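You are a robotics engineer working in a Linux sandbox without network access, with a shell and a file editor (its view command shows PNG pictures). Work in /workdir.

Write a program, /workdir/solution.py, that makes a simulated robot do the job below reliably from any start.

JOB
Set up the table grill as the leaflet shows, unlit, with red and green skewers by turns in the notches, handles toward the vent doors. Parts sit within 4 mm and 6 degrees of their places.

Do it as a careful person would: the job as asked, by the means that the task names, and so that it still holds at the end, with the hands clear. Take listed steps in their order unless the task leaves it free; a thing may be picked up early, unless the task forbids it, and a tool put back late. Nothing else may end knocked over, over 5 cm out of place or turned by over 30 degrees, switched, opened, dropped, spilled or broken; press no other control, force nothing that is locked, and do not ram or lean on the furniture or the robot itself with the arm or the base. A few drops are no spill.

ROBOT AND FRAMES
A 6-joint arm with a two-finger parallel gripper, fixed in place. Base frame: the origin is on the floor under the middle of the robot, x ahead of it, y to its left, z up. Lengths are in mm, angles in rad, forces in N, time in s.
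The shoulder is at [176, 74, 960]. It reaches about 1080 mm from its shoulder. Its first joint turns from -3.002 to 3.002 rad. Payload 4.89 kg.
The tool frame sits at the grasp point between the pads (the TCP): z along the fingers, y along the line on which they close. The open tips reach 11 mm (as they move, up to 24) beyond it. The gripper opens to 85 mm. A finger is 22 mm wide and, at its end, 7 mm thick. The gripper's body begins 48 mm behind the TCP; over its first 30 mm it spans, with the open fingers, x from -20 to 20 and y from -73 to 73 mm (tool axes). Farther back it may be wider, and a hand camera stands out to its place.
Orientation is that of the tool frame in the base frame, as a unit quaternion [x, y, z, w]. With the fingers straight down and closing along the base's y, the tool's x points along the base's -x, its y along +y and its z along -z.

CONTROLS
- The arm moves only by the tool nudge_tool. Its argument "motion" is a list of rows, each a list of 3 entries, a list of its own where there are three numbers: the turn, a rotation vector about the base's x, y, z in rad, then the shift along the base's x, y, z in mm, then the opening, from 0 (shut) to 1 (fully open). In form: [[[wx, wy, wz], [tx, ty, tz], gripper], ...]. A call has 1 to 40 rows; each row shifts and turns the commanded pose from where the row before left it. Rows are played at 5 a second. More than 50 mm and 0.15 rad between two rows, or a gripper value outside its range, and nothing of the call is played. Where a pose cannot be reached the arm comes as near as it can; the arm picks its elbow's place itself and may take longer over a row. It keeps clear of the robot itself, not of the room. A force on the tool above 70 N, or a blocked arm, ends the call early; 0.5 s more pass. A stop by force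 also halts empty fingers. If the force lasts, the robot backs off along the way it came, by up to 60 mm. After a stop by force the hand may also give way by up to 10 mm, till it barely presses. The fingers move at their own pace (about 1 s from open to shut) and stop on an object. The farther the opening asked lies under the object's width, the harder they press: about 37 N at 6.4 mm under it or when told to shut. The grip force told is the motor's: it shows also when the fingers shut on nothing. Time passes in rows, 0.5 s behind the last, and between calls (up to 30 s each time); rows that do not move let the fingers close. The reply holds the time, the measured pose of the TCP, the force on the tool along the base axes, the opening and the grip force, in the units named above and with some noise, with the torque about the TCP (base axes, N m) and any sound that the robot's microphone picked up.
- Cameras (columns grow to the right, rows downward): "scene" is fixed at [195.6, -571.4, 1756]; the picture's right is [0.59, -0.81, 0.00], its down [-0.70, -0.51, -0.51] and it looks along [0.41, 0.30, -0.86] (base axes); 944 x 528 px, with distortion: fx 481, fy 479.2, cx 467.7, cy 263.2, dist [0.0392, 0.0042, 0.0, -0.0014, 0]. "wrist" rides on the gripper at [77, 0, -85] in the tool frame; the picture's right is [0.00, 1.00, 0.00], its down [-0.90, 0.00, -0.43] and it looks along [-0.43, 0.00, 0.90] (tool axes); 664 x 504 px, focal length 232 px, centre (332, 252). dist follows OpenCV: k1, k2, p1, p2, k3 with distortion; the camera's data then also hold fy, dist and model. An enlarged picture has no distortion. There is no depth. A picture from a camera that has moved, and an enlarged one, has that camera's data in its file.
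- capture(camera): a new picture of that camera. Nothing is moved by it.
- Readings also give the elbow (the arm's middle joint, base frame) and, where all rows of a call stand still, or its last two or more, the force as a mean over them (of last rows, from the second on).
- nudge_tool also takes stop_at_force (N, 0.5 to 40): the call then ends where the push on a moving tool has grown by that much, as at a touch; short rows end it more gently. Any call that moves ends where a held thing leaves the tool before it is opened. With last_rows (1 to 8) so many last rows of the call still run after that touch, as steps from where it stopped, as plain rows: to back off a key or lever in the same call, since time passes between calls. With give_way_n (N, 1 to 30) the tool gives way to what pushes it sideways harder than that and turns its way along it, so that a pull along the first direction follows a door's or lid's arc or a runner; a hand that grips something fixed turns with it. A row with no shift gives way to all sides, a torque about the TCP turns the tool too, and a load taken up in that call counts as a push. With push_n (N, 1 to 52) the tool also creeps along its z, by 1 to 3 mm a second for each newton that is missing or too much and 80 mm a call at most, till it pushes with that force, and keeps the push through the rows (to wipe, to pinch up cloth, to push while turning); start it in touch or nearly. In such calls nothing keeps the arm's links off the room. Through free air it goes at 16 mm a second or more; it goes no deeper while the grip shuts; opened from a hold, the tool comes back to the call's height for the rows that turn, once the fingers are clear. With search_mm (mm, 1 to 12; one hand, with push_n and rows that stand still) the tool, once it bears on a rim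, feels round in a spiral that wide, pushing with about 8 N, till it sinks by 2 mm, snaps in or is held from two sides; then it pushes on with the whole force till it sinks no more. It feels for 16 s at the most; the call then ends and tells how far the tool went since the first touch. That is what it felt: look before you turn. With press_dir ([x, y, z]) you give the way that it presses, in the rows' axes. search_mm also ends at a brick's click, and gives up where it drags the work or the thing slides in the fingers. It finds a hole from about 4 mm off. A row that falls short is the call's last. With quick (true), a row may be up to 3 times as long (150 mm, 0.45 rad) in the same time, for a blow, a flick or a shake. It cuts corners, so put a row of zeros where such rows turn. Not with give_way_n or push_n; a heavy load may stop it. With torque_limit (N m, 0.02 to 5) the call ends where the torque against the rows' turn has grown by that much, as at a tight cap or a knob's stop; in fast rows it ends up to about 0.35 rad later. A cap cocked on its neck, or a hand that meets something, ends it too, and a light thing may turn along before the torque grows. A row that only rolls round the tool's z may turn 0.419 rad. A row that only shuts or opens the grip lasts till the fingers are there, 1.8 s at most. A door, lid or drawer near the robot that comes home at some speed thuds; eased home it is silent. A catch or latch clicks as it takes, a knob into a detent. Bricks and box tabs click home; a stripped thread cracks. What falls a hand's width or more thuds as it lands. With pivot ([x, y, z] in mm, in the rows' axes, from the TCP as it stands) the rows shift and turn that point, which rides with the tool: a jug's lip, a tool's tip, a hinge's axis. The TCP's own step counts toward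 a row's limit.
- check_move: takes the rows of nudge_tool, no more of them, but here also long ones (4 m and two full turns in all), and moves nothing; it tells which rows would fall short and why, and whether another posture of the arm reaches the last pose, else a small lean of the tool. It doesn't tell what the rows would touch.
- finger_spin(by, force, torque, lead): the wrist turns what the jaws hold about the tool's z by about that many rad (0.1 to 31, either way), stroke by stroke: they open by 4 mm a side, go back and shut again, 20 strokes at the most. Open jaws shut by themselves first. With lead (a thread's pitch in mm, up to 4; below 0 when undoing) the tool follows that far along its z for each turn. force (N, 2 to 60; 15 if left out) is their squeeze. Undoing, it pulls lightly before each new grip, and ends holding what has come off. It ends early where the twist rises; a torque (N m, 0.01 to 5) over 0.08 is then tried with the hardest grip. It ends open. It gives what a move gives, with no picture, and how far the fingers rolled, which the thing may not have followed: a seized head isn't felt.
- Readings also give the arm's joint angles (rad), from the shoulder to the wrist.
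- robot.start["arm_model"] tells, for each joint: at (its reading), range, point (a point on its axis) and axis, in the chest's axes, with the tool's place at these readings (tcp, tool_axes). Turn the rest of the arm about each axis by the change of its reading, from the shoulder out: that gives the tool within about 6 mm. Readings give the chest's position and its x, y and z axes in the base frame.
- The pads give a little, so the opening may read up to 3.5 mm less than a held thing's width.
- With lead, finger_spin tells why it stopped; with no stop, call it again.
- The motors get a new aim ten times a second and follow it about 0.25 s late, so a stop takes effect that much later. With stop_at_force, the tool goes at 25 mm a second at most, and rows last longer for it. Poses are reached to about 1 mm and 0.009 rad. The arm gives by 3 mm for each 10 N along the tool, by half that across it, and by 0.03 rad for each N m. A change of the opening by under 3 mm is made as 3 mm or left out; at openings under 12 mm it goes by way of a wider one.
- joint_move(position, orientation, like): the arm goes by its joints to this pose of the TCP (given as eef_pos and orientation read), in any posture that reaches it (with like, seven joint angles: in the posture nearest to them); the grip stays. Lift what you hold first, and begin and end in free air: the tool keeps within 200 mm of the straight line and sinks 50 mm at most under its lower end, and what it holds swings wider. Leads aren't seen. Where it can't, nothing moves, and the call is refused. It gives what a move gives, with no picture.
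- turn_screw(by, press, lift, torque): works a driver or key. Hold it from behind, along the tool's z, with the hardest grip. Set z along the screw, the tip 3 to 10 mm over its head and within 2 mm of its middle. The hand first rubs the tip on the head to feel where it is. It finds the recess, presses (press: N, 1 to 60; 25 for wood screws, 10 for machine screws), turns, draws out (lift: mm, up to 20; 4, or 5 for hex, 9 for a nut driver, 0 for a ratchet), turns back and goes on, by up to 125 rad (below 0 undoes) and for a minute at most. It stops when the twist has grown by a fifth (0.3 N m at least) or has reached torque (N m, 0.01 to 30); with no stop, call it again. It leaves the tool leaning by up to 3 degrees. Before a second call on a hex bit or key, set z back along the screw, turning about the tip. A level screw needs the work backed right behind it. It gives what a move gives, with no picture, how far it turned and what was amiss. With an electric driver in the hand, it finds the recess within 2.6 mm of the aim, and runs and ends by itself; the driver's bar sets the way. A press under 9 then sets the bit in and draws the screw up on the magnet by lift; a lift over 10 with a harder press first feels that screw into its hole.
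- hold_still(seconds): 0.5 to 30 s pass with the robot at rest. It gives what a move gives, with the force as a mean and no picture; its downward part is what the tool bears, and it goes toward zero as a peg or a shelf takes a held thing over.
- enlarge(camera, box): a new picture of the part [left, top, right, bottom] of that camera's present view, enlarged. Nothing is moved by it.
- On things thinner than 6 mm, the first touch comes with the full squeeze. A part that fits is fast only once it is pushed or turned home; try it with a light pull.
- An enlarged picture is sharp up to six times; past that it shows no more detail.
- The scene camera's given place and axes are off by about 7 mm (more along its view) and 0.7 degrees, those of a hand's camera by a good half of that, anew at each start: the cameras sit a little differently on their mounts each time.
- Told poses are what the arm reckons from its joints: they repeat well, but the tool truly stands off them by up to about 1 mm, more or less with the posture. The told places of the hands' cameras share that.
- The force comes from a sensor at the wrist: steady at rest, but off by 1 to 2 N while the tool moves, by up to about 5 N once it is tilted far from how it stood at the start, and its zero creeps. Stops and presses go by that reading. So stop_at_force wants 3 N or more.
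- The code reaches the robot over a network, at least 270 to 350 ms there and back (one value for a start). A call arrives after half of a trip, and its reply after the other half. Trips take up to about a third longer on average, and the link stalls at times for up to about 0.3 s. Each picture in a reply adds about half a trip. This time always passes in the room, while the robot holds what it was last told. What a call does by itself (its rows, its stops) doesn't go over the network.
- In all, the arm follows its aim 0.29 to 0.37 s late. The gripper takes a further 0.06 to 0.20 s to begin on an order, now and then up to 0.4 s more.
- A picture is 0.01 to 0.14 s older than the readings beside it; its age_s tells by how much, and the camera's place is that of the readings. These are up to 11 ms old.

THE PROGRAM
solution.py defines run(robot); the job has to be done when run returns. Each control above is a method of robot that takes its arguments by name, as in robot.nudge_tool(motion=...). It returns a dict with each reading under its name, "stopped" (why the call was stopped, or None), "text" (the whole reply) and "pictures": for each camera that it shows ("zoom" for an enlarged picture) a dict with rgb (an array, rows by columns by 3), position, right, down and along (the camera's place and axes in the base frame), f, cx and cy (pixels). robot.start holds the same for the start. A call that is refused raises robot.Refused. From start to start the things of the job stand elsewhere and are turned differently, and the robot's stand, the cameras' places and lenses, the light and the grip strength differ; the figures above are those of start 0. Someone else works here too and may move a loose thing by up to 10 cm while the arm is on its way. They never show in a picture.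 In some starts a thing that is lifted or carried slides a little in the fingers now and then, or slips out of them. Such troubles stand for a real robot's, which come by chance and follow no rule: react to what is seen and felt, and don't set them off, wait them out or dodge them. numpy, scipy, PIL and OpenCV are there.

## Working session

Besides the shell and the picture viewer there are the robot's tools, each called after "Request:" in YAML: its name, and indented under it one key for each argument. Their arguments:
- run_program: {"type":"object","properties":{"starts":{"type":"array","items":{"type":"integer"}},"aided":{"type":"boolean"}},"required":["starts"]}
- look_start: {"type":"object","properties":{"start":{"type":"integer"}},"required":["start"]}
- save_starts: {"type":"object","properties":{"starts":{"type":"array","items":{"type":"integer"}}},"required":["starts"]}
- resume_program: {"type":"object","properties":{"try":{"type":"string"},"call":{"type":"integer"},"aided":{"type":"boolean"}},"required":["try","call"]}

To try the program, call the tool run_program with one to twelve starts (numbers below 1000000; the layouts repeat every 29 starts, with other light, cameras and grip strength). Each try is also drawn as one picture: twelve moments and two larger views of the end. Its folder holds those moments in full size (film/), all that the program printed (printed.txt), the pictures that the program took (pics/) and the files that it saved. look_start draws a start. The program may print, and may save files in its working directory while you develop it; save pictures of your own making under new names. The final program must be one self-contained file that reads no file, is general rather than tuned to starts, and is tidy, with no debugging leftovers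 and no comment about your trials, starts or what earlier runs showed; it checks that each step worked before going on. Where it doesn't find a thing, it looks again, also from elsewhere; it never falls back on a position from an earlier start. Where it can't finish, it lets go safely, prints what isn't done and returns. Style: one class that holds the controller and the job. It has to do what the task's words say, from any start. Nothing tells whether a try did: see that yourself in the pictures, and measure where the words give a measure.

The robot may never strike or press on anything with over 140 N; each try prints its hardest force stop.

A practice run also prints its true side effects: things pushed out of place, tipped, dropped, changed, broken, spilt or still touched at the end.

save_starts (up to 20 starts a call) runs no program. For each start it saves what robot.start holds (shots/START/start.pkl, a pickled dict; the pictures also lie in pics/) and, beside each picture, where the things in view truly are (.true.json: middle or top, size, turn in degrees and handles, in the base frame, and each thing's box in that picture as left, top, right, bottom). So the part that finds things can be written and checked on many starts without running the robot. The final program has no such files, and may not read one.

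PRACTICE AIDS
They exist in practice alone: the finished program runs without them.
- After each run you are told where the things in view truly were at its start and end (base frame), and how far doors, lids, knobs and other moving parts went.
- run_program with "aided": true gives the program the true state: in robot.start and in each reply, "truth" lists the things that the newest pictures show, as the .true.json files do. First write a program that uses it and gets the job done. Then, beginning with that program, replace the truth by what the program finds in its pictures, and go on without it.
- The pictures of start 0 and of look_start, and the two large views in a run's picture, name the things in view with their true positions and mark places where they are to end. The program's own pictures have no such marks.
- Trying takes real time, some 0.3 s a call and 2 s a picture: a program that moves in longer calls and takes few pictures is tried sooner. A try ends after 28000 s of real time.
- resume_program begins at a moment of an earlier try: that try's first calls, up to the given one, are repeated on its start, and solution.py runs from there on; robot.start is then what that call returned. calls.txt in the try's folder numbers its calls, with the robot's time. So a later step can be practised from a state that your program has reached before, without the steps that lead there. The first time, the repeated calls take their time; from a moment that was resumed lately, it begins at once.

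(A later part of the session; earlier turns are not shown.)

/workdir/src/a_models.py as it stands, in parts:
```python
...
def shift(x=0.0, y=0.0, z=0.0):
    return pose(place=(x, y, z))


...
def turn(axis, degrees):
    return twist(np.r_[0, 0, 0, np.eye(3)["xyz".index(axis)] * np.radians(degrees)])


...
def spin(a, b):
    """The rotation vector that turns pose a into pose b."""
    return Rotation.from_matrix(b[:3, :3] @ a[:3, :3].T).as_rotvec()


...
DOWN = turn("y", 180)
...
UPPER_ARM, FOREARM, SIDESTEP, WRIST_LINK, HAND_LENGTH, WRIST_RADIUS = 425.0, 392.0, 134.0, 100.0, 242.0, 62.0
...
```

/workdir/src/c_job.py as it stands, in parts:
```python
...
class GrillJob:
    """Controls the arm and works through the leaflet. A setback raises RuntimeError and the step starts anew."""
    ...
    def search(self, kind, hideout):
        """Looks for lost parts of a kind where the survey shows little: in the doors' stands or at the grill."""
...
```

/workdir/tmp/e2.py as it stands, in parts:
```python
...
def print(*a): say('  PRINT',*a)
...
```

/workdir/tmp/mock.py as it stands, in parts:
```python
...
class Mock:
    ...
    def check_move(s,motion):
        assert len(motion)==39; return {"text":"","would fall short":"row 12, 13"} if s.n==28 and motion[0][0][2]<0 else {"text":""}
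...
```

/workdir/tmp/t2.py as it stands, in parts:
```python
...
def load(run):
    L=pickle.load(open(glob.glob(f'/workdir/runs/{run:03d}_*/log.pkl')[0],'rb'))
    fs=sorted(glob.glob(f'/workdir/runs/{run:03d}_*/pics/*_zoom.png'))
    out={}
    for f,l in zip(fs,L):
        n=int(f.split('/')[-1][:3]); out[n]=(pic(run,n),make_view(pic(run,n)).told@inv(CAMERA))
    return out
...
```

```bash
cd /workdir && cat runs/031_start57/dev.txt | cut -c1-260 | head -90; ls runs | tail -30; cat runs/031_start57/calls.txt | head -20 | cut -c1-200
```

```text
swing [-1.99  1.8 ] ['would fall short: row 16, 17, 18, 19, 20, 21, 22, 23, 24, 25, 26, 27, 28, 29, 30, 31, 32, 33, 34, 35, 36, 37, 38, 39 (row 16: the arm would meet the r', "would fall short: row 31, 32, 33, 34, 35, 36, 37, 38, 39 (row 31: the arm would meet
[14 t31] INSTALL ash pan [0. 0.]
[24 t49]  stock rail:0.84 rail:0.82 fire :0.82 log:0.81 ash p:0.81 log:0.79 log:0.78 red s:0.77 green:0.76 red s:0.75 vent :0.74 red s:0.74 vent :0.73 green:0.72 green:0.71 log:0.69 glaze:0.60
[24 t49]  plan c3.5 w12 lean 30/30 roll -0.6/0.5 in 7.0 out 5.0@22 lift 0 at [-420.47   37.98    0.  ]
[26 t70]  approach 0.75 [-4.63  1.22 -0.95 -0.23  0.   -0.03]
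[32 t82]  picked width 12.1 cmd 0.0 N 43.0
[34 t86]  regard 0.83 slide [ 1.83  0.15 -2.12 -0.19  0.29 -0.05]
[36 t91]  lower False 25 went [ -0.1   0.2 -25.2] F [-0.8, -0.3, -3.4] thing [  0.04  -0.1  110.26  -0.09  -0.24 -90.06]
[40 t98] INSTALL ash pan [0. 0.]
[44 t107]  locate [  0.01   0.51 110.15  -0.02   1.3   90.16] 0.78
[44 t107]  plan c2.9 w40 lean 1/0 roll -1.2/0.4 in 10.0 out 5.0@50 lift 0 at [  0.01   0.51 110.15]
[46 t111]  approach 0.84 [-0.39  0.73 -0.67 -0.03 -0.31  0.1 ]
[52 t123]  picked width 40.0 cmd 0.0 N 41.4
[54 t127]  regard 0.84 slide [ 0.16 -0.05 -1.41  0.34  0.99  0.37]
[54 t127]  grill 0.79 [-0.34  0.27 -0.27 -0.03]
[56 t129]  regard 0.85 slide [ 0.05  0.02 -0.05 -0.02  0.16  0.01]
[56 t129]  grill 0.79 [-0.29  0.27 -0.22 -0.03]
[63 t144]  lower True 86.6 went [ -0.1   0.5 -84. ] F [0.0, -0.2, -2.6] thing [-0.45  1.06 28.39 -0.11  0.11 -0.12]
[68 t151]  seated ash pan 1 True 0.82 [-0.39  1.21  0.21  0.04 -0.02 -0.26]
[68 t151] INSTALL fire grate [0. 0.]
[68 t151]  plan c2.0 w12 lean 0/0 roll -0.9/0.4 in 7.1 out 5.0@22 lift 0 at [-239.81   24.62    0.  ]
[70 t156]  approach 0.69 [ 0.2   0.15 -0.15 -0.04 -0.15  0.08]
[76 t169]  picked width 12.1 cmd 0.0 N 42.9
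[78 t174]  regard 0.73 slide [-0.23  0.38  0.07 -0.14  0.28 -0.16]
[79 t174]  grill 0.83 [-0.08  0.26 -0.19 -0.04]
[81 t177]  regard 0.74 slide [-0.01  0.   -0.07  0.01  0.03  0.  ]
[82 t177]  grill 0.79 [-0.2   0.17 -0.1  -0.03]
[85 t186]  lower False 64.4 went [ -0.1  -0.1 -62.5] F [-0.2, -0.2, -0.8] thing [-0.44  0.24 49.83 -0.07  0.05  0.25]
[90 t193]  seated fire grate 1 True 0.74 [ 0.09  0.16 -0.02 -0.02 -0.03  0.24]
[90 t193] INSTALL log [-58.   20.3]
[90 t193]  plan c6.4 w31 lean 0/0 roll 0.1/-1.1 in 6.3 out 2.0@32 lift 11 at [ 199.83 -135.59   13.4 ]
[92 t198]  approach 0.77 [ 0.24  0.39 -0.7  -0.12  0.25 -0.04]
[98 t210]  picked width 30.8 cmd 0.0 N 41.3
[100 t215]  regard 0.6 slide [-0.25  0.37 -1.01  0.51  1.09 -0.34]
[101 t215]  grill 0.75 [-0.15 -0.43  0.18 -0.05]
[105 t224]  lower False 46.4 went [ -0.1   0.1 -46.8] F [0.0, 0.3, 0.1] thing [-58.49  20.4   80.31  -0.28  -0.41 179.76]
[112 t234]  seated log 1 True 0.64 [ 0.62  0.52 -0.02 -0.01 -0.03 -0.32]
[112 t234] INSTALL log [58.  20.3]
[112 t234]  plan c6.5 w31 lean 0/0 roll -0.0/-1.2 in 6.3 out 2.0@32 lift 11 at [ 263.84 -135.58   13.4 ]
[114 t239]  approach 0.77 [ 0.01  0.42 -0.68 -0.09  0.21 -0.03]
[120 t252]  picked width 30.8 cmd 0.0 N 40.7
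[122 t256]  regard 0.47 slide [-0.33  0.38  0.25  0.33 -0.27 -0.35]
[123 t256]  grill 0.79 [ 0.61 -0.56  0.45  0.12]
[128 t266]  lower False 46.7 went [ -0.    0.3 -46.2] F [-0.2, 0.0, -0.4] thing [ 58.46  19.82  80.22  -0.31  -0.16 179.89]
[135 t276]  seated log 1 True 0.66 [ 0.21  0.24 -0.02  0.   -0.03 -0.08]
[135 t276] INSTALL log [-58.  -20.3]
[135 t276]  plan c6.6 w31 lean 0/0 roll -0.2/-1.1 in 6.3 out 2.0@32 lift 11 at [ 327.84 -135.81   13.4 ]
[137 t282]  approach 0.77 [ 0.16  0.13 -0.75 -0.09  0.22  0.01]
[143 t294]  picked width 30.8 cmd 0.0 N 41.6
[145 t299]  regard 0.62 slide [ 0.1   0.47  0.08 -0.07  0.08 -0.14]
[146 t299]  grill 0.83 [ 0.15 -0.37  0.36  0.05]
[151 t309]  lower False 46.4 went [ -0.1  -0.  -45.8] F [0.1, 0.1, 0.0] thing [ -57.4   -20.93   80.38    0.31    0.07 -179.87]
[158 t319]  seated log 1 True 0.51 [ 2.22  0.1  -0.03  0.01 -0.01  0.36]
[158 t319] INSTALL log [ 58.  -20.3]
[158 t319]  plan c6.8 w31 lean 0/0 roll -0.4/-1.2 in 6.3 out 2.0@32 lift 11 at [ 391.73 -135.78   13.4 ]
[160 t325]    SETBACK the arm didn't get there (None)
  PRINT Setback: the arm didn't get there (None)
[160 t325] INSTALL log [ 58.  -20.3]
[162 t328]  locate [ 391.73 -135.78   13.4     0.     -0.     89.76] 0.78
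[162 t328]    SETBACK the arm didn't get there (None)
  PRINT Setback: the arm didn't get there (None)
[162 t328] INSTALL log [ 58.  -20.3]
[164 t330]  locate [ 391.73 -135.78   13.4     0.     -0.     89.76] 0.78
[164 t330]    SETBACK the arm didn't get there (None)
  PRINT Setback: the arm didn't get there (None)
[164 t330] INSTALL log [ 58.  -20.3]
[166 t333]  locate [ 391.73 -135.78   13.4     0.     -0.     89.76] 0.78
[166 t333]    SETBACK the arm didn't get there (None)
  PRINT Setback: the arm didn't get there (None)
[166 t333] INSTALL log [ 58.  -20.3]
[176 t350]  stock rail:0.84 rail:0.84 log:0.79 red s:0.77 green:0.76 vent :0.76 green:0.75 vent :0.75 red s:0.75 red s:0.74 green:0.72 glaze:0.65
[176 t350]  plan c8.5 w31 lean 0/0 roll 2.8/-1.2 in 6.3 out 2.0@32 lift 11 at [ 392.18 -135.85   13.4 ]
[178 t370]    SETBACK the arm didn't get there (None)
  PRINT Setback: the arm didn't get there (None)
[178 t370] INSTALL log [ 58.  -20.3]
[182 t384]  locate [ 392.18 -135.85   13.4     0.     -0.     89.88] 0.79
[182 t384]    SETBACK the arm didn't get there (None)
  PRINT Setback: the arm didn't get there (None)
[182 t384] INSTALL log [ 58.  -20.3]
[184 t386]  locate [ 392.18 -135.85   13.4     0.     -0.     89.88] 0.79
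[184 t386]    SETBACK the arm didn't get there (None)
  PRINT Setback: the arm didn't get there (None)
[184 t386] INSTALL log [ 58.  -20.3]
[186 t389]  locate [ 392.18 -135.85   13.4     0.     -0.     89.88] 0.79
[186 t389]    SETBACK the arm didn't get there (None)
  PRINT Setback: the arm didn't get there (None)
[186 t389] INSTALL log [ 58.  -20.3]
[196 t407]  stock rail:0.83 rail:0.82 log:0.78 vent :0.76 red s:0.76 vent :0.76 green:0.76 red s:0.75 green:0.74 red s:0.74 green:0.73 glaze:0.63
[196 t407]  plan c9.4 w31 lean 0/0 roll -0.4/-1.2 in 6.3 out 2.0@32 lift 11 at [ 392.06 -135.5    13.4 ]
[198 t425]    SETBACK the arm didn't get there (None)
022_start75
022_start76
023_start87
023_start91
023_start94
024_start104
024_start87
024_start94
024_start98
025_start104
025_start87
025_start94
025_start98
026_start19
026_start20
026_start21
026_start22
026_start23
027_start24
027_start25
027_start26
027_start27
027_start28
028_start25
028_start28
030_start28
031_start25
031_start28
031_start54
031_start57
1 0.2 s check_move
2 0.5 s check_move
3 6.0 s nudge_tool
4 6.3 s enlarge
5 10.3 s nudge_tool
6 10.6 s enlarge
7 15.7 s nudge_tool
8 15.9 s enlarge
9 20.8 s nudge_tool
10 21.1 s enlarge
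11 26.2 s nudge_tool
12 26.5 s enlarge
13 31.4 s nudge_tool
14 31.6 s enlarge
15 36.0 s nudge_tool
16 36.2 s enlarge
17 39.5 s nudge_tool
18 39.8 s enlarge
19 43.3 s nudge_tool
20 43.6 s enlarge
```

```bash
cd /workdir && cat runs/031_start54/dev.txt | cut -c1-220 | tail -70; cat tmp/t26.py; cat tmp/t15.py; cat tmp/t40.py
```

```text
[461 t927]  locate [154.56  59.33  10.     0.     0.    -5.45] 0.68
[461 t927]    SETBACK found no way to take the red skewer
  PRINT Setback: found no way to take the red skewer
[461 t927] INSTALL red skewer [-19.   0.]
[465 t939]  locate [-57.19   0.69 116.25  -0.07  -0.18  -0.83] 0.39
[469 t953]  locate [154.5   59.44   8.99  -4.22   3.01  -4.43] 0.58
[473 t969]  locate [154.43  60.17   8.26  -4.31   3.38  -4.48] 0.57
[473 t969]    SETBACK found no way to take the red skewer
  PRINT Setback: found no way to take the red skewer
[473 t969] INSTALL red skewer [-19.   0.]
[477 t979]  locate [-57.43   0.42 114.93  -0.38   0.49  -0.64] 0.42
[481 t992]  locate [154.25  60.36  10.     0.     0.    -5.38] 0.7
[485 t1005]  locate [154.45  60.52  10.     0.     0.    -5.34] 0.69
[485 t1005]    SETBACK found no way to take the red skewer
  PRINT Setback: found no way to take the red skewer
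[485 t1005] INSTALL red skewer [-19.   0.]
[495 t1026]  stock green:0.77 green:0.72 red s:0.59
[501 t1043]  search_grill []
[507 t1059]  search_grill [(array([-57.1 ,   0.74, 116.51,  -0.24,   0.6 ,  -0.74]), np.float64(0.49))]
[511 t1070]  locate [-57.72   0.16 114.98  -0.3    1.71  -0.57] 0.44
[515 t1084]  locate [154.51  60.14  10.     0.     0.    -5.42] 0.67
[515 t1084]    SETBACK found no way to take the red skewer
  PRINT Setback: found no way to take the red skewer
[515 t1084] INSTALL red skewer [-19.   0.]
[519 t1095]  locate [-57.67   0.31 114.3   -0.49   0.77  -0.55] 0.38
[523 t1106]  locate [154.64  59.53  10.     0.     0.    -5.42] 0.67
[527 t1118]  locate [154.57  59.37  10.     0.     0.    -5.41] 0.67
[527 t1118]    SETBACK found no way to take the red skewer
  PRINT Setback: found no way to take the red skewer
[527 t1118] INSTALL red skewer [-19.   0.]
[531 t1130]  locate [-57.03   0.85 115.97  -0.04  -0.47  -0.82] 0.39
[535 t1144]  locate [154.46  60.01   8.21  -3.6    3.34  -4.58] 0.57
[539 t1159]  locate [154.3   60.39   7.79  -3.64   3.17  -4.62] 0.58
[539 t1159]    SETBACK found no way to take the red skewer
  PRINT Setback: found no way to take the red skewer
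[539 t1159] INSTALL red skewer [-19.   0.]
[543 t1170]  locate [-57.3    0.52 115.2    0.03   0.3   -0.83] 0.4
[547 t1182]  locate [154.63  60.12  10.     0.     0.    -5.44] 0.69
[551 t1196]  locate [154.53  60.3   10.     0.     0.    -5.46] 0.71
[551 t1196]    SETBACK found no way to take the red skewer
  PRINT Setback: found no way to take the red skewer
[551 t1196] INSTALL red skewer [-19.   0.]
[561 t1216]  stock green:0.75 green:0.74 red s:0.58
[567 t1233]  search_grill []
[573 t1248]  search_grill [(array([-57.1 ,   0.74, 115.63,  -0.24,   0.69,  -0.78]), np.float64(0.49))]
[577 t1260]  locate [-57.76   0.36 114.77  -0.33   0.97  -0.58] 0.41
[581 t1273]  locate [154.51  59.6   10.     0.     0.    -5.41] 0.68
[581 t1273]    SETBACK found no way to take the red skewer
  PRINT Setback: found no way to take the red skewer
[581 t1273] INSTALL red skewer [-19.   0.]
[585 t1284]  locate [-57.59   0.32 114.8   -0.46   0.6   -0.58] 0.43
[589 t1295]  locate [154.39  59.46  10.     0.     0.    -5.49] 0.68
[593 t1308]  locate [154.35  59.65  10.     0.     0.    -5.46] 0.66
[593 t1308]    SETBACK found no way to take the red skewer
  PRINT Setback: found no way to take the red skewer
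[593 t1308] INSTALL red skewer [-19.   0.]
[597 t1320]  locate [-57.11   0.94 115.32  -0.08  -0.51  -0.8 ] 0.38
[601 t1334]  locate [154.3   60.89   7.23  -3.41   3.17  -4.7 ] 0.57
[605 t1350]  locate [154.2   60.36   8.13  -3.51   3.3   -4.61] 0.58
[605 t1350]    SETBACK found no way to take the red skewer
  PRINT Setback: found no way to take the red skewer
[605 t1350] INSTALL red skewer [-19.   0.]
[609 t1360]  locate [-57.24   0.84 115.51   0.05   0.51  -0.82] 0.42
[613 t1373]  locate [154.52  60.25  10.     0.     0.    -5.42] 0.69
[617 t1387]  locate [154.59  60.57  10.     0.     0.    -5.43] 0.71
[617 t1387]    SETBACK found no way to take the red skewer
  PRINT Setback: found no way to take the red skewer
  PRINT Not in place: red skewer, green skewer, red skewer, green skewer
grill error [-0.   1.   1.6]
VERDICT ash 1.9 | fir 1.4 | log 1.0 | log 0.8 | log 2.0 | log 1.4 | ven 1.2 | ven 1.1 | rai 0.9 | rai 1.0 | gla 1.3 | red 1.1 | gre 1.1 | red ? | gre ? | red ? | gre ?
exec(open('t15.py').read().split("if __name__")[0])
import glob
def last(run,s,k=-1): return restore(run,s,int(sorted(glob.glob(rdir(run,s)+'/snap*'))[k][-8:-4]))
if __name__=='__main__':
  for s in (42,44,38,34):
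    j=last(20,s); print('==',s,[ (t.kind[:4],six(inv(j.grill)@t.frame)[[0,1,5]].round().tolist()) for t in j.things if t.kind in('mat','rail','glaze pot','vent door') and not t.step])
    for th in [t for t in j.things if t.kind=='vent door' and not t.step]:
        oth=j.others(th); F=th.frame
        print(' door',six(inv(j.grill)@F),[p and round(p.cost,1) for p in j.staging(th,STEPS[7],oth)],bool(j.seating(th,STEPS[7],oth)))
        rows=[]
        for g in EDGE_GRIPS[0]:
            tool=F@g.taken; st=j.strain(tool,80)
            if st==np.inf: continue
            w=j.leeway(tool,g.width,oth,(10,7,4.5,3),(0,12,30,60))
            if w.room<=0: continue
            hand=hand_model(round(w.opening)); own=[round(j.gap(hand,raised(tool,h),[th]),1) for h in (0,10,20,35)]
            rows.append((round(min(w.room,j.room(tool,g.width,oth)+1,1.6*min(own)),1),round(slant(-tool[:3,2])),round(g.cost,1),round(w.room,1),w.opening,round(j.room(tool,g.width,oth),1),min(own)))
        print('  ',len(rows),sorted(rows)[::-1][:5])
exec(open('dev.py').read())
def restore(run,s,n):
    d=pickle.load(open(rdir(run,s)+f'/snap{n:04d}.pkl','rb')); j=GrillJob(Fake(s)); j.grill,j.mount,j.biases=d['grill'],d['mount'],d['biases']
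    for k,f,st,u in d['things']:
        t=j.record(k,f); t.step=None if st is None else STEPS[st]; t.sure=u; j.things.append(t)
    log=pickle.load(open(rdir(run,s)+'/log.pkl','rb')); off=log[0][2].get('first',0)
    j.note([r for a,b,r in log[:n-off] if 'eef_pos' in r][-1]); return j
if __name__=='__main__':
    j=restore(9,10,128); th=[t for t in j.things if t.kind=='vent door' and not t.step][0]
    p=j.staging(th,STEPS[7],j.others(th)); goal=raised(th.frame@p.grip.taken,65)
    hub = j.grill @ shift(0, -60, CRUISE + 90) @ turn("z", 90) @ DOWN
    print(posture(j.tool,j.shoulder).roll,posture(goal,j.shoulder).roll,j.route(j.tool,hub) is None,j.route(hub,goal) is None)
    C=hand_model(85).corners
    for way in crossings(hub,goal):
        way=[raised(q,max(0,j.grill[2,3]+CRUISE-carry(q,C)[:,2].min())) for q in way]
        print([None if a is None else (round(a.roll,1),round(a.bend,1)) for a in [posture(q,j.shoulder) for q in way[::max(1,len(way)//8)]+way[-1:]]])
exec(open("t26.py").read().rsplit("if __name__",1)[0])
j=restore(28,25,180); P=callpics(28,25)
j.take_stock([make_view(cpic(28,25,c),j.mount,85) for c in P if 180<c<=190])
def show(): print([(carry(inv(j.grill)@t.frame,t.shape.middle).round(),round(t.score,2)) for t in j.things if t.kind=='vent door'])
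show()
V=[make_view(cpic(28,25,c),j.mount,85) for c in (192,194,196)]
j.look_round=lambda *a: V
j.search('vent door',HIDEOUTS[0]); show()
print(six(inv(j.grill)@[t for t in j.things if t.kind=='mat'][0].frame))
sh=MODELS['vent door']; st=j.grill@shift(-295,-147,0); f=refine(sh,st,V,j.covers(),(4,4,5,8,8,6),(5,3,2,1.5,1)); print(six(inv(j.grill)@f),j.merit(sh,f,V,j.covers()),j.footing(j.record('vent door',f)))
chart=make_chart(V,j.grill,HIDEOUTS[0].area,2.5)
for g in sweep(sh,chart,4,(0,),2+len(sh.rests),[t for t in j.things if t.kind=='vent door'][:1]): print(carry(inv(j.grill)@g.frame,sh.middle).round(),round(slant(g.frame[:3,2])),round(g.score,2),end='|')
print()
cov=[(sh.solid,f,.6),*j.covers()]; ims=[]
for v in V:
    fd=match(v,sh.edges,f,cov,1.0); h=fd.trust*np.exp(-(fd.offset/np.hypot(1,.8/fd.scale))**2)
    sp=carry(f,sh.spots); px=project(v,sp).round().astype(int); I=np.flatnonzero(in_sight(v,sp,cov))
    print(len(h),round(h.mean(),2),[(sh.colours[i][0],int(tints(v)[sh.colours[i]][px[i,1],px[i,0]])) for i in I])
    c=project(v,carry(f,sh.middle)).astype(int); im=overlay(v,[(sh,f)],j.covers()); ims.append(cv2.resize(cv2.getRectSubPix(im,(130,130),tuple(map(float,c))),(390,390)))
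cv2.imwrite('m.png',np.hstack(ims))
```

```bash
cd /workdir && cat runs/030_start28/printed.txt | cut -c1-420 | head -40; ls runs/030_start28; cat runs/030_start28/dev.txt | head; cat tmp/dev.py | head -40; python3 - <<'E'
import pickle
for s in (57,):
    L=pickle.load(open(f'/workdir/runs/031_start{s}/log.pkl','rb'))
    print(L[0][2]['text'][-400:]); print(L[0][2].keys())
    for i in (158,159,160,161):
        n,kw,r=L[i]; print(i+1,n,len(kw.get('motion',[])),r['text'][:900].replace('\n',' | '))
E
```

```text
{'stopped': None, 'text': "would fall short: row 8 (row 8: the arm would meet the robot's body; short by 29.0 mm and 0.0 rad; no clear posture reaches the last pose from here; it does with the tool turned by [0.035, 0.262, 0.0] rad about the base axes)", 'would fall short': "row 8 (row 8: the arm would meet the robot's body; short by 29.0 mm and 0.0 rad; no clear posture reaches the last pose from here; it does with 
calls.txt
film
film.png
pics
printed.txt
probe.txt
solution.py
import sys, glob, json, pickle, time
exec(open('/workdir/src/a_models.py').read()); exec(open('/workdir/src/b_vision.py').read())
from mont import mont
np.set_printoptions(suppress=True,precision=2,linewidth=170)
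def pic(run,n):
    f=glob.glob(f'/workdir/runs/{run:03d}_*/pics/{n:03d}_*.png')[0]
    c=json.load(open(f[:-4]+'.json')); c['rgb']=cv2.imread(f)[...,::-1]; return c
def overlay(view,items,covers=()):
    im=(255*(view.rgb[...,::-1]/255)**.7).astype(np.uint8).copy()
    for it in items:
        shape,frame=it[:2]; col=it[2] if len(it)>2 else (0,255,0)
        pts,_,ok=outline(shape.edges,frame,view.camera[:3,3]); pts=pts[ok]
        for u in project(view,pts[in_sight(view,pts,[(shape.solid,frame,.6),*covers])]):
            cv2.circle(im,tuple((u*16).astype(int)),14,col,-1,cv2.LINE_AA,4)
    return im
def true_grill(s):
    g=json.load(open(f'/workdir/shots/{s}/pics/000_scene.true.json'))['things'][0]
    return shift(*g['centre'][:2],748)@turn('z',g['yaw'])@shift(0,-25,0)
def six(T): return np.r_[T[:3,3],np.degrees(spin(np.eye(4),T))].round(2)
def rdir(run,s): return f'/workdir/runs/{run:03d}_start{s}'
def pics(run,s):
    out={}
    for f in sorted(glob.glob(rdir(run,s)+'/pics/*.png')):
        n=int(f.split('/')[-1][:3])
        if n==0 or 'scene' in f: continue
        c=json.load(open(f[:-4]+'.json')); c['rgb']=cv2.imread(f)[...,::-1]; out[n]=c
    return out
def sheet(run,s,ns,cols=3,scale=1.0,out='/workdir/tmp/m.png'):
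    mont([glob.glob(rdir(run,s)+f'/pics/{n:03d}_*.png')[0] for n in ns],out,cols,scale)
exec(open('/workdir/src/c_job.py').read())
class Fake:
    def __init__(s,n): s.start=pickle.load(open(f'/workdir/shots/{n%29}/start.pkl','rb'))
def job(run,s):
    j=GrillJob(Fake(s)); j.grill,j.mount=pickle.load(open(rdir(run,s)+'/cal.pkl','rb')); j.things=[j.record('grill',j.grill)]; return j
NAMES={'charcoal log':'log','notched rail':'rail','tuna skewer':'red skewer','leek skewer':'green skewer'}
def truths(run,s):
    out=[]
    for name,kw,r in pickle.load(open(rdir(run,s)+'/log.pkl','rb')):
        for t in r.get('truth') or []:
            if not any(t['centre']==u['centre'] for u in out): out.append(t)
would fall short: row 16, 17, 18, 19, 20, 21, 22, 23, 24, 25, 26, 27, 28, 29, 30, 31, 32, 33, 34, 35, 36, 37, 38, 39 (row 16: the arm would meet the robot's body; short by 18.0 mm and 0.035 rad; another posture of the arm reaches the last pose)
dict_keys(['stopped', 'text', 'would fall short', 'truth'])
159 nudge_tool 20 clock: 323.8 | eef_pos: [78.2, -398.1, 847.1] | orientation: [0.675, 0.738, -0.001, 0.001] | contact_force: [0.2, -0.4, 0.0] | ft_torque: [0.07, 0.03, 0.0] | gripper_width: 85.1 | gripper_force: 0.1 | joint angles: [-1.868, 0.04, 0.0, 2.384, 2.428, 1.571, -0.386] | elbow: [62.0, -18.9, 1385.1] | out of reach, approached as far as the arm can: row 17 (row 17: the arm would meet the robot's body; short by 36.0 mm and 0.122 rad) | joints allow a turn about the tool's z of: [3.316, -2.618] | chest position: [0.0, -0.1, 960.0] | chest axes: [[1.0, -0.0001, 0.0], [0.0001, 1.0, 0.0], [0.0, 0.0, 1.0]]
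160 nudge_tool 2 clock: 324.9 | eef_pos: [78.2, -398.0, 847.0] | orientation: [0.675, 0.738, -0.001, 0.0] | contact_force: [0.1, -0.2, 0.0] | ft_torque: [0.04, 0.02, -0.01] | gripper_width: 85.1 | gripper_force: 0.0 | joint angles: [-1.868, 0.04, 0.0, 2.384, 2.428, 1.571, -0.386] | elbow: [62.0, -18.9, 1385.1] | out of reach, approached as far as the arm can: row 1 (row 1: the arm would meet the robot's body; short by 38.0 mm and 0.122 rad) | joints allow a turn about the tool's z of: [3.316, -2.618] | chest position: [0.0, -0.1, 960.0] | chest axes: [[1.0, 0.0, 0.0], [0.0, 1.0, 0.0], [0.0, 0.0, 1.0]]
161 nudge_tool 13 clock: 326.4 | eef_pos: [77.2, -398.3, 847.2] | orientation: [0.679, 0.734, -0.001, 0.0] | contact_force: [0.2, 0.1, -0.2] | ft_torque: [-0.01, 0.04, -0.01] | gripper_width: 85.1 | gripper_force: 0.1 | joint angles: [-1.869, 0.042, 0.0, 2.384, 2.428, 1.571, -0.377] | elbow: [60.9, -19.0, 1385.0] | out of reach, approached as far as the arm can: row 3 (row 3: the arm would meet the robot's body; short by 4.0 mm and 0.105 rad) | joints allow a turn about the tool's z of: [3.316, -2.618] | chest position: [0.0, -0.1, 960.0] | chest axes: [[1.0, 0.0, 0.0], [0.0, 1.0, 0.0], [0.0, 0.0, 1.0]]
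162 nudge_tool 8 clock: 327.5 | eef_pos: [77.2, -398.3, 847.2] | orientation: [0.679, 0.734, -0.001, 0.0] | contact_force: [0.2, 0.0, 0.0] | ft_torque: [0.0, 0.04, -0.01] | gripper_width: 85.1 | gripper_force: 0.0 | joint angles: [-1.869, 0.042, 0.0, 2.384, 2.428, 1.571, -0.377] | elbow: [60.9, -19.0, 1385.0] | out of reach, approached as far as the arm can: row 1 (row 1: the arm would meet the robot's body; short by 5.0 mm and 0.122 rad) | joints allow a turn about the tool's z of: [3.316, -2.618] | chest position: [0.0, -0.1, 960.0] | chest axes: [[1.0, 0.0, 0.0], [0.0, 1.0, 0.0], [0.0, 0.0, 1.0]]cat: runs/030_start28/dev.txt: No such file or directory
```

```bash
cd /workdir && cat > tmp/probe2.py <<'E'
def run(robot):
    j=GrillJob(robot); out=open('probe.txt','w'); ax=shift(*j.shoulder[:2])
    print('shoulder',j.shoulder,file=out)
    for sgn in (-1,1):
      for z in (770,900,1050):
        line=[]
        for r in (300,400,500,620,750):
            def tool(pan): return ax@turn('z',np.degrees(pan))@shift(r,SIDESTEP,z)@turn('z',90)@DOWN
            p0=robot.start['joint angles'][0]
            pans=np.r_[np.linspace(p0,sgn*1.3,6)[1:],sgn*np.linspace(1.33,2.3,34)]
            path=[j.tool]+[tool(p) for p in pans]
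            rows=[[spin(a,b).tolist(),(b[:3,3]-a[:3,3]).tolist(),1] for a,b in zip(path,path[1:])]
            t=robot.check_move(motion=rows).get('would fall short') or ''
            m=re.search(r'\d+',t)
            line.append(f"{pans[int(m.group())-1]:.2f}{'' if 'body' in t else '?'}" if m else 'ok')
        print(sgn,z,*line,file=out,flush=True)
E
cat src/a_models.py src/b_vision.py src/c_job.py tmp/probe2.py > solution.py
```

```text
(no output)
```

Request:
run_program:
  starts: [57,28,54,3]
  aided: true

```text
start 57: the program ran to its end; ended at 9 s after 30 calls; force stops 0; side effects: none; picture: runs/032_start57/film.png
truly, at the start (base frame, mm): table grill middle [429.0, -559.0, 803.0], turned 178.0 degrees; ash pan middle [850.0, -587.0, 759.0], turned -13.0 degrees; fire grate middle [668.0, -568.0, 759.0], turned -92.0 degrees; glaze pot middle [648.0, -380.0, 774.0], turned -117.0 degrees; charcoal log middle [234.0, -393.0, 761.0], turned 149.0 degrees; charcoal log middle [170.0, -391.0, 761.0], turned 149.0 degrees; charcoal log middle [106.0, -389.0, 761.0], turned 149.0 degrees; charcoal log middle [42.0, -387.0, 761.0], turned 149.0 degrees; vent door middle [851.0, -341.0, 746.0], turned -83.0 degrees; vent door middle [742.0, -380.0, 760.0], turned 91.0 degrees; notched rail middle [435.0, -367.0, 759.0], turned 178.0 degrees; notched rail middle [433.0, -407.0, 759.0], turned 178.0 degrees; tuna skewer middle [253.0, -566.0, 758.0], turned 178.0 degrees; leek skewer middle [109.0, -561.0, 758.0], turned 178.0 degrees; tuna skewer middle [205.0, -565.0, 758.0], turned 178.0 degrees; leek skewer middle [61.0, -560.0, 758.0], turned 178.0 degrees
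truly, at the end (base frame, mm): table grill middle [429.0, -559.0, 803.0], turned 178.0 degrees; ash pan middle [850.0, -587.0, 759.0], turned -13.0 degrees; fire grate middle [668.0, -568.0, 759.0], turned -92.0 degrees; glaze pot middle [648.0, -380.0, 774.0], turned -117.0 degrees; charcoal log middle [234.0, -393.0, 761.0], turned 149.0 degrees; charcoal log middle [170.0, -391.0, 761.0], turned 149.0 degrees; charcoal log middle [106.0, -389.0, 761.0], turned 149.0 degrees; charcoal log middle [42.0, -387.0, 761.0], turned 149.0 degrees; vent door middle [851.0, -341.0, 746.0], turned -83.0 degrees; vent door middle [742.0, -380.0, 760.0], turned 91.0 degrees; notched rail middle [435.0, -367.0, 759.0], turned 178.0 degrees; notched rail middle [433.0, -407.0, 759.0], turned 178.0 degrees; tuna skewer middle [253.0, -566.0, 758.0], turned 178.0 degrees; leek skewer middle [109.0, -561.0, 758.0], turned 178.0 degrees; tuna skewer middle [205.0, -565.0, 758.0], turned 178.0 degrees; leek skewer middle [61.0, -560.0, 758.0], turned 178.0 degrees

start 28: the program ran to its end; ended at 9 s after 30 calls; force stops 0; side effects: none; picture: runs/032_start28/film.png
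truly, at the start (base frame, mm): table grill middle [429.0, -559.0, 803.0], turned 178.0 degrees; ash pan middle [850.0, -587.0, 759.0], turned -13.0 degrees; fire grate middle [668.0, -568.0, 759.0], turned -92.0 degrees; glaze pot middle [648.0, -380.0, 774.0], turned -117.0 degrees; charcoal log middle [234.0, -393.0, 761.0], turned 149.0 degrees; charcoal log middle [170.0, -391.0, 761.0], turned 149.0 degrees; charcoal log middle [106.0, -389.0, 761.0], turned 149.0 degrees; charcoal log middle [42.0, -387.0, 761.0], turned 149.0 degrees; vent door middle [851.0, -341.0, 746.0], turned -83.0 degrees; vent door middle [742.0, -380.0, 760.0], turned 91.0 degrees; notched rail middle [435.0, -367.0, 759.0], turned 178.0 degrees; notched rail middle [433.0, -407.0, 759.0], turned 178.0 degrees; tuna skewer middle [253.0, -566.0, 758.0], turned 178.0 degrees; leek skewer middle [109.0, -561.0, 758.0], turned 178.0 degrees; leek skewer middle [61.0, -560.0, 758.0], turned 178.0 degrees; tuna skewer middle [157.0, -563.0, 758.0], turned 178.0 degrees
truly, at the end (base frame, mm): table grill middle [429.0, -559.0, 803.0], turned 178.0 degrees; ash pan middle [850.0, -587.0, 759.0], turned -13.0 degrees; fire grate middle [668.0, -568.0, 759.0], turned -92.0 degrees; glaze pot middle [648.0, -380.0, 774.0], turned -117.0 degrees; charcoal log middle [234.0, -393.0, 761.0], turned 149.0 degrees; charcoal log middle [170.0, -391.0, 761.0], turned 149.0 degrees; charcoal log middle [106.0, -389.0, 761.0], turned 149.0 degrees; charcoal log middle [42.0, -387.0, 761.0], turned 149.0 degrees; vent door middle [851.0, -341.0, 746.0], turned -83.0 degrees; vent door middle [742.0, -380.0, 760.0], turned 91.0 degrees; notched rail middle [435.0, -367.0, 759.0], turned 178.0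 degrees; notched rail middle [433.0, -407.0, 759.0], turned 178.0 degrees; tuna skewer middle [253.0, -566.0, 758.0], turned 178.0 degrees; leek skewer middle [109.0, -561.0, 758.0], turned 178.0 degrees; leek skewer middle [61.0, -560.0, 758.0], turned 178.0 degrees; tuna skewer middle [157.0, -563.0, 758.0], turned 178.0 degrees

start 54: the program ran to its end; ended at 8 s after 30 calls; force stops 0; side effects: none; picture: runs/032_start54/film.png
truly, at the start (base frame, mm): table grill middle [713.0, -146.0, 803.0], turned -136.0 degrees; ash pan middle [998.0, 123.0, 759.0], turned -46.0 degrees; fire grate middle [885.0, 21.0, 759.0], turned -46.0 degrees; glaze pot middle [710.0, 100.0, 774.0], turned -67.0 degrees; charcoal log middle [458.0, -170.0, 761.0], turned -167.0 degrees; charcoal log middle [412.0, -215.0, 761.0], turned -167.0 degrees; charcoal log middle [366.0, -260.0, 761.0], turned -167.0 degrees; charcoal log middle [320.0, -304.0, 761.0], turned -167.0 degrees; vent door middle [828.0, 268.0, 747.0], turned -177.0 degrees; vent door middle [799.0, 189.0, 775.0], turned -136.0 degrees; notched rail middle [579.0, -8.0, 759.0], turned -136.0 degrees; notched rail middle [593.0, -37.0, 759.0], turned 47.0 degrees; tuna skewer middle [596.0, -276.0, 758.0], turned -136.0 degrees; leek skewer middle [492.0, -377.0, 758.0], turned -136.0 degrees; tuna skewer middle [561.0, -310.0, 758.0], turned -136.0 degrees; leek skewer middle [476.0, -437.0, 758.0], turned -141.0 degrees
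truly, at the end (base frame, mm): table grill middle [713.0, -146.0, 803.0], turned -136.0 degrees; ash pan middle [998.0, 123.0, 759.0], turned -46.0 degrees; fire grate middle [885.0, 21.0, 759.0], turned -46.0 degrees; glaze pot middle [710.0, 100.0, 774.0], turned -67.0 degrees; charcoal log middle [458.0, -170.0, 761.0], turned -167.0 degrees; charcoal log middle [412.0, -215.0, 761.0], turned -167.0 degrees; charcoal log middle [366.0, -260.0, 761.0], turned -167.0 degrees; charcoal log middle [320.0, -304.0, 761.0], turned -167.0 degrees; vent door middle [828.0, 268.0, 747.0], turned -177.0 degrees; vent door middle [799.0, 189.0, 775.0], turned -136.0 degrees; notched rail middle [579.0, -8.0, 759.0], turned -136.0 degrees; notched rail middle [593.0, -37.0, 759.0], turned 47.0 degrees; tuna skewer middle [596.0, -276.0, 758.0], turned -136.0 degrees; leek skewer middle [492.0, -377.0, 758.0], turned -136.0 degrees; tuna skewer middle [561.0, -310.0, 758.0], turned -136.0 degrees; leek skewer middle [476.0, -437.0, 758.0], turned -141.0 degrees

start 3: the program ran to its end; ended at 11 s after 30 calls; force stops 0; side effects: none; picture: runs/032_start3/film.png
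truly, at the start (base frame, mm): table grill middle [580.0, -339.0, 803.0], turned -135.0 degrees; ash pan middle [922.0, -66.0, 759.0], turned -117.0 degrees; fire grate middle [750.0, -170.0, 759.0], turned -45.0 degrees; glaze pot middle [608.0, -78.0, 774.0], turned -135.0 degrees; charcoal log middle [325.0, -368.0, 761.0], turned -174.0 degrees; charcoal log middle [280.0, -413.0, 761.0], turned -174.0 degrees; charcoal log middle [235.0, -458.0, 761.0], turned -174.0 degrees; charcoal log middle [190.0, -503.0, 761.0], turned -174.0 degrees; vent door middle [724.0, 61.0, 775.0], turned -135.0 degrees; vent door middle [661.0, -3.0, 775.0], turned -135.0 degrees; notched rail middle [443.0, -203.0, 759.0], turned -135.0 degrees; notched rail middle [472.0, -231.0, 759.0], turned -135.0 degrees; tuna skewer middle [465.0, -471.0, 758.0], turned -135.0 degrees; leek skewer middle [363.0, -573.0, 758.0], turned -135.0 degrees; tuna skewer middle [431.0, -505.0, 758.0], turned -135.0 degrees; leek skewer middle [329.0, -607.0, 758.0], turned -135.0 degrees
truly, at the end (base frame, mm): table grill middle [580.0, -339.0, 803.0], turned -135.0 degrees; ash pan middle [922.0, -66.0, 759.0], turned -117.0 degrees; fire grate middle [750.0, -170.0, 759.0], turned -45.0 degrees; glaze pot middle [608.0, -78.0, 774.0], turned -135.0 degrees; charcoal log middle [325.0, -368.0, 761.0], turned -174.0 degrees; charcoal log middle [280.0, -413.0, 761.0], turned -174.0 degrees; charcoal log middle [235.0, -458.0, 761.0], turned -174.0 degrees; charcoal log middle [190.0, -503.0, 761.0], turned -174.0 degrees; vent door middle [724.0, 61.0, 775.0], turned -135.0 degrees; vent door middle [661.0, -3.0, 775.0], turned -135.0 degrees; notched rail middle [443.0, -203.0, 759.0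], turned -135.0 degrees; notched rail middle [472.0, -231.0, 759.0], turned -135.0 degrees; tuna skewer middle [465.0, -471.0, 758.0], turned -135.0 degrees; leek skewer middle [363.0, -573.0, 758.0], turned -135.0 degrees; tuna skewer middle [431.0, -505.0, 758.0], turned -135.0 degrees; leek skewer middle [329.0, -607.0, 758.0], turned -135.0 degrees
```

```bash
cd /workdir && for s in 57 28 54 3; do cat runs/032_start$s/probe.txt; done
```

```text
shoulder [ 6.0e+01 -1.0e-01  9.6e+02]
-1 770 -1.89 -1.98 -1.92 -2.01 ok
-1 900 -1.92 -1.92 -2.01 -1.95 -2.06
-1 1050 -1.92 -1.89 -2.04 -1.92 -2.01
1 770 2.18 2.21 2.21 2.18 2.18
1 900 1.30 1.98 2.21 2.21 2.18
1 1050 0.75 1.51 2.12 2.21 2.18
shoulder [6.010e+01 1.000e-01 9.602e+02]
-1 770 -1.89 -1.98 -1.92 -2.01 ok
-1 900 -1.92 -1.92 -2.01 -1.95 -2.06
-1 1050 -1.92 -1.89 -2.04 -1.92 -2.01
1 770 2.18 2.21 2.21 2.18 2.18
1 900 0.91 1.98 2.21 2.21 2.18
1 1050 0.91 1.51 2.12 2.21 2.18
shoulder [ 6.000e+01 -1.000e-01  9.602e+02]
-1 770 -1.89 -1.98 -1.92 -2.01 ok
-1 900 -1.92 -1.92 -2.01 -1.95 -2.06
-1 1050 -1.92 -1.89 -2.04 -1.92 -2.01
1 770 2.18 2.21 2.21 2.18 2.18
1 900 1.04 1.98 2.21 2.21 2.18
1 1050 0.77 1.51 2.12 2.21 2.18
shoulder [ 6.03e+01 -1.00e-01  9.60e+02]
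-1 770 -1.89 -1.98 -1.92 -2.01 ok
-1 900 -1.92 -1.92 -2.01 -1.95 -2.06
-1 1050 -1.92 -1.89 -2.04 -1.92 -2.01
1 770 2.18 2.21 2.21 2.18 2.18
1 900 1.30 1.98 2.21 2.21 2.18
1 1050 0.85 1.51 2.12 2.21 2.18
```

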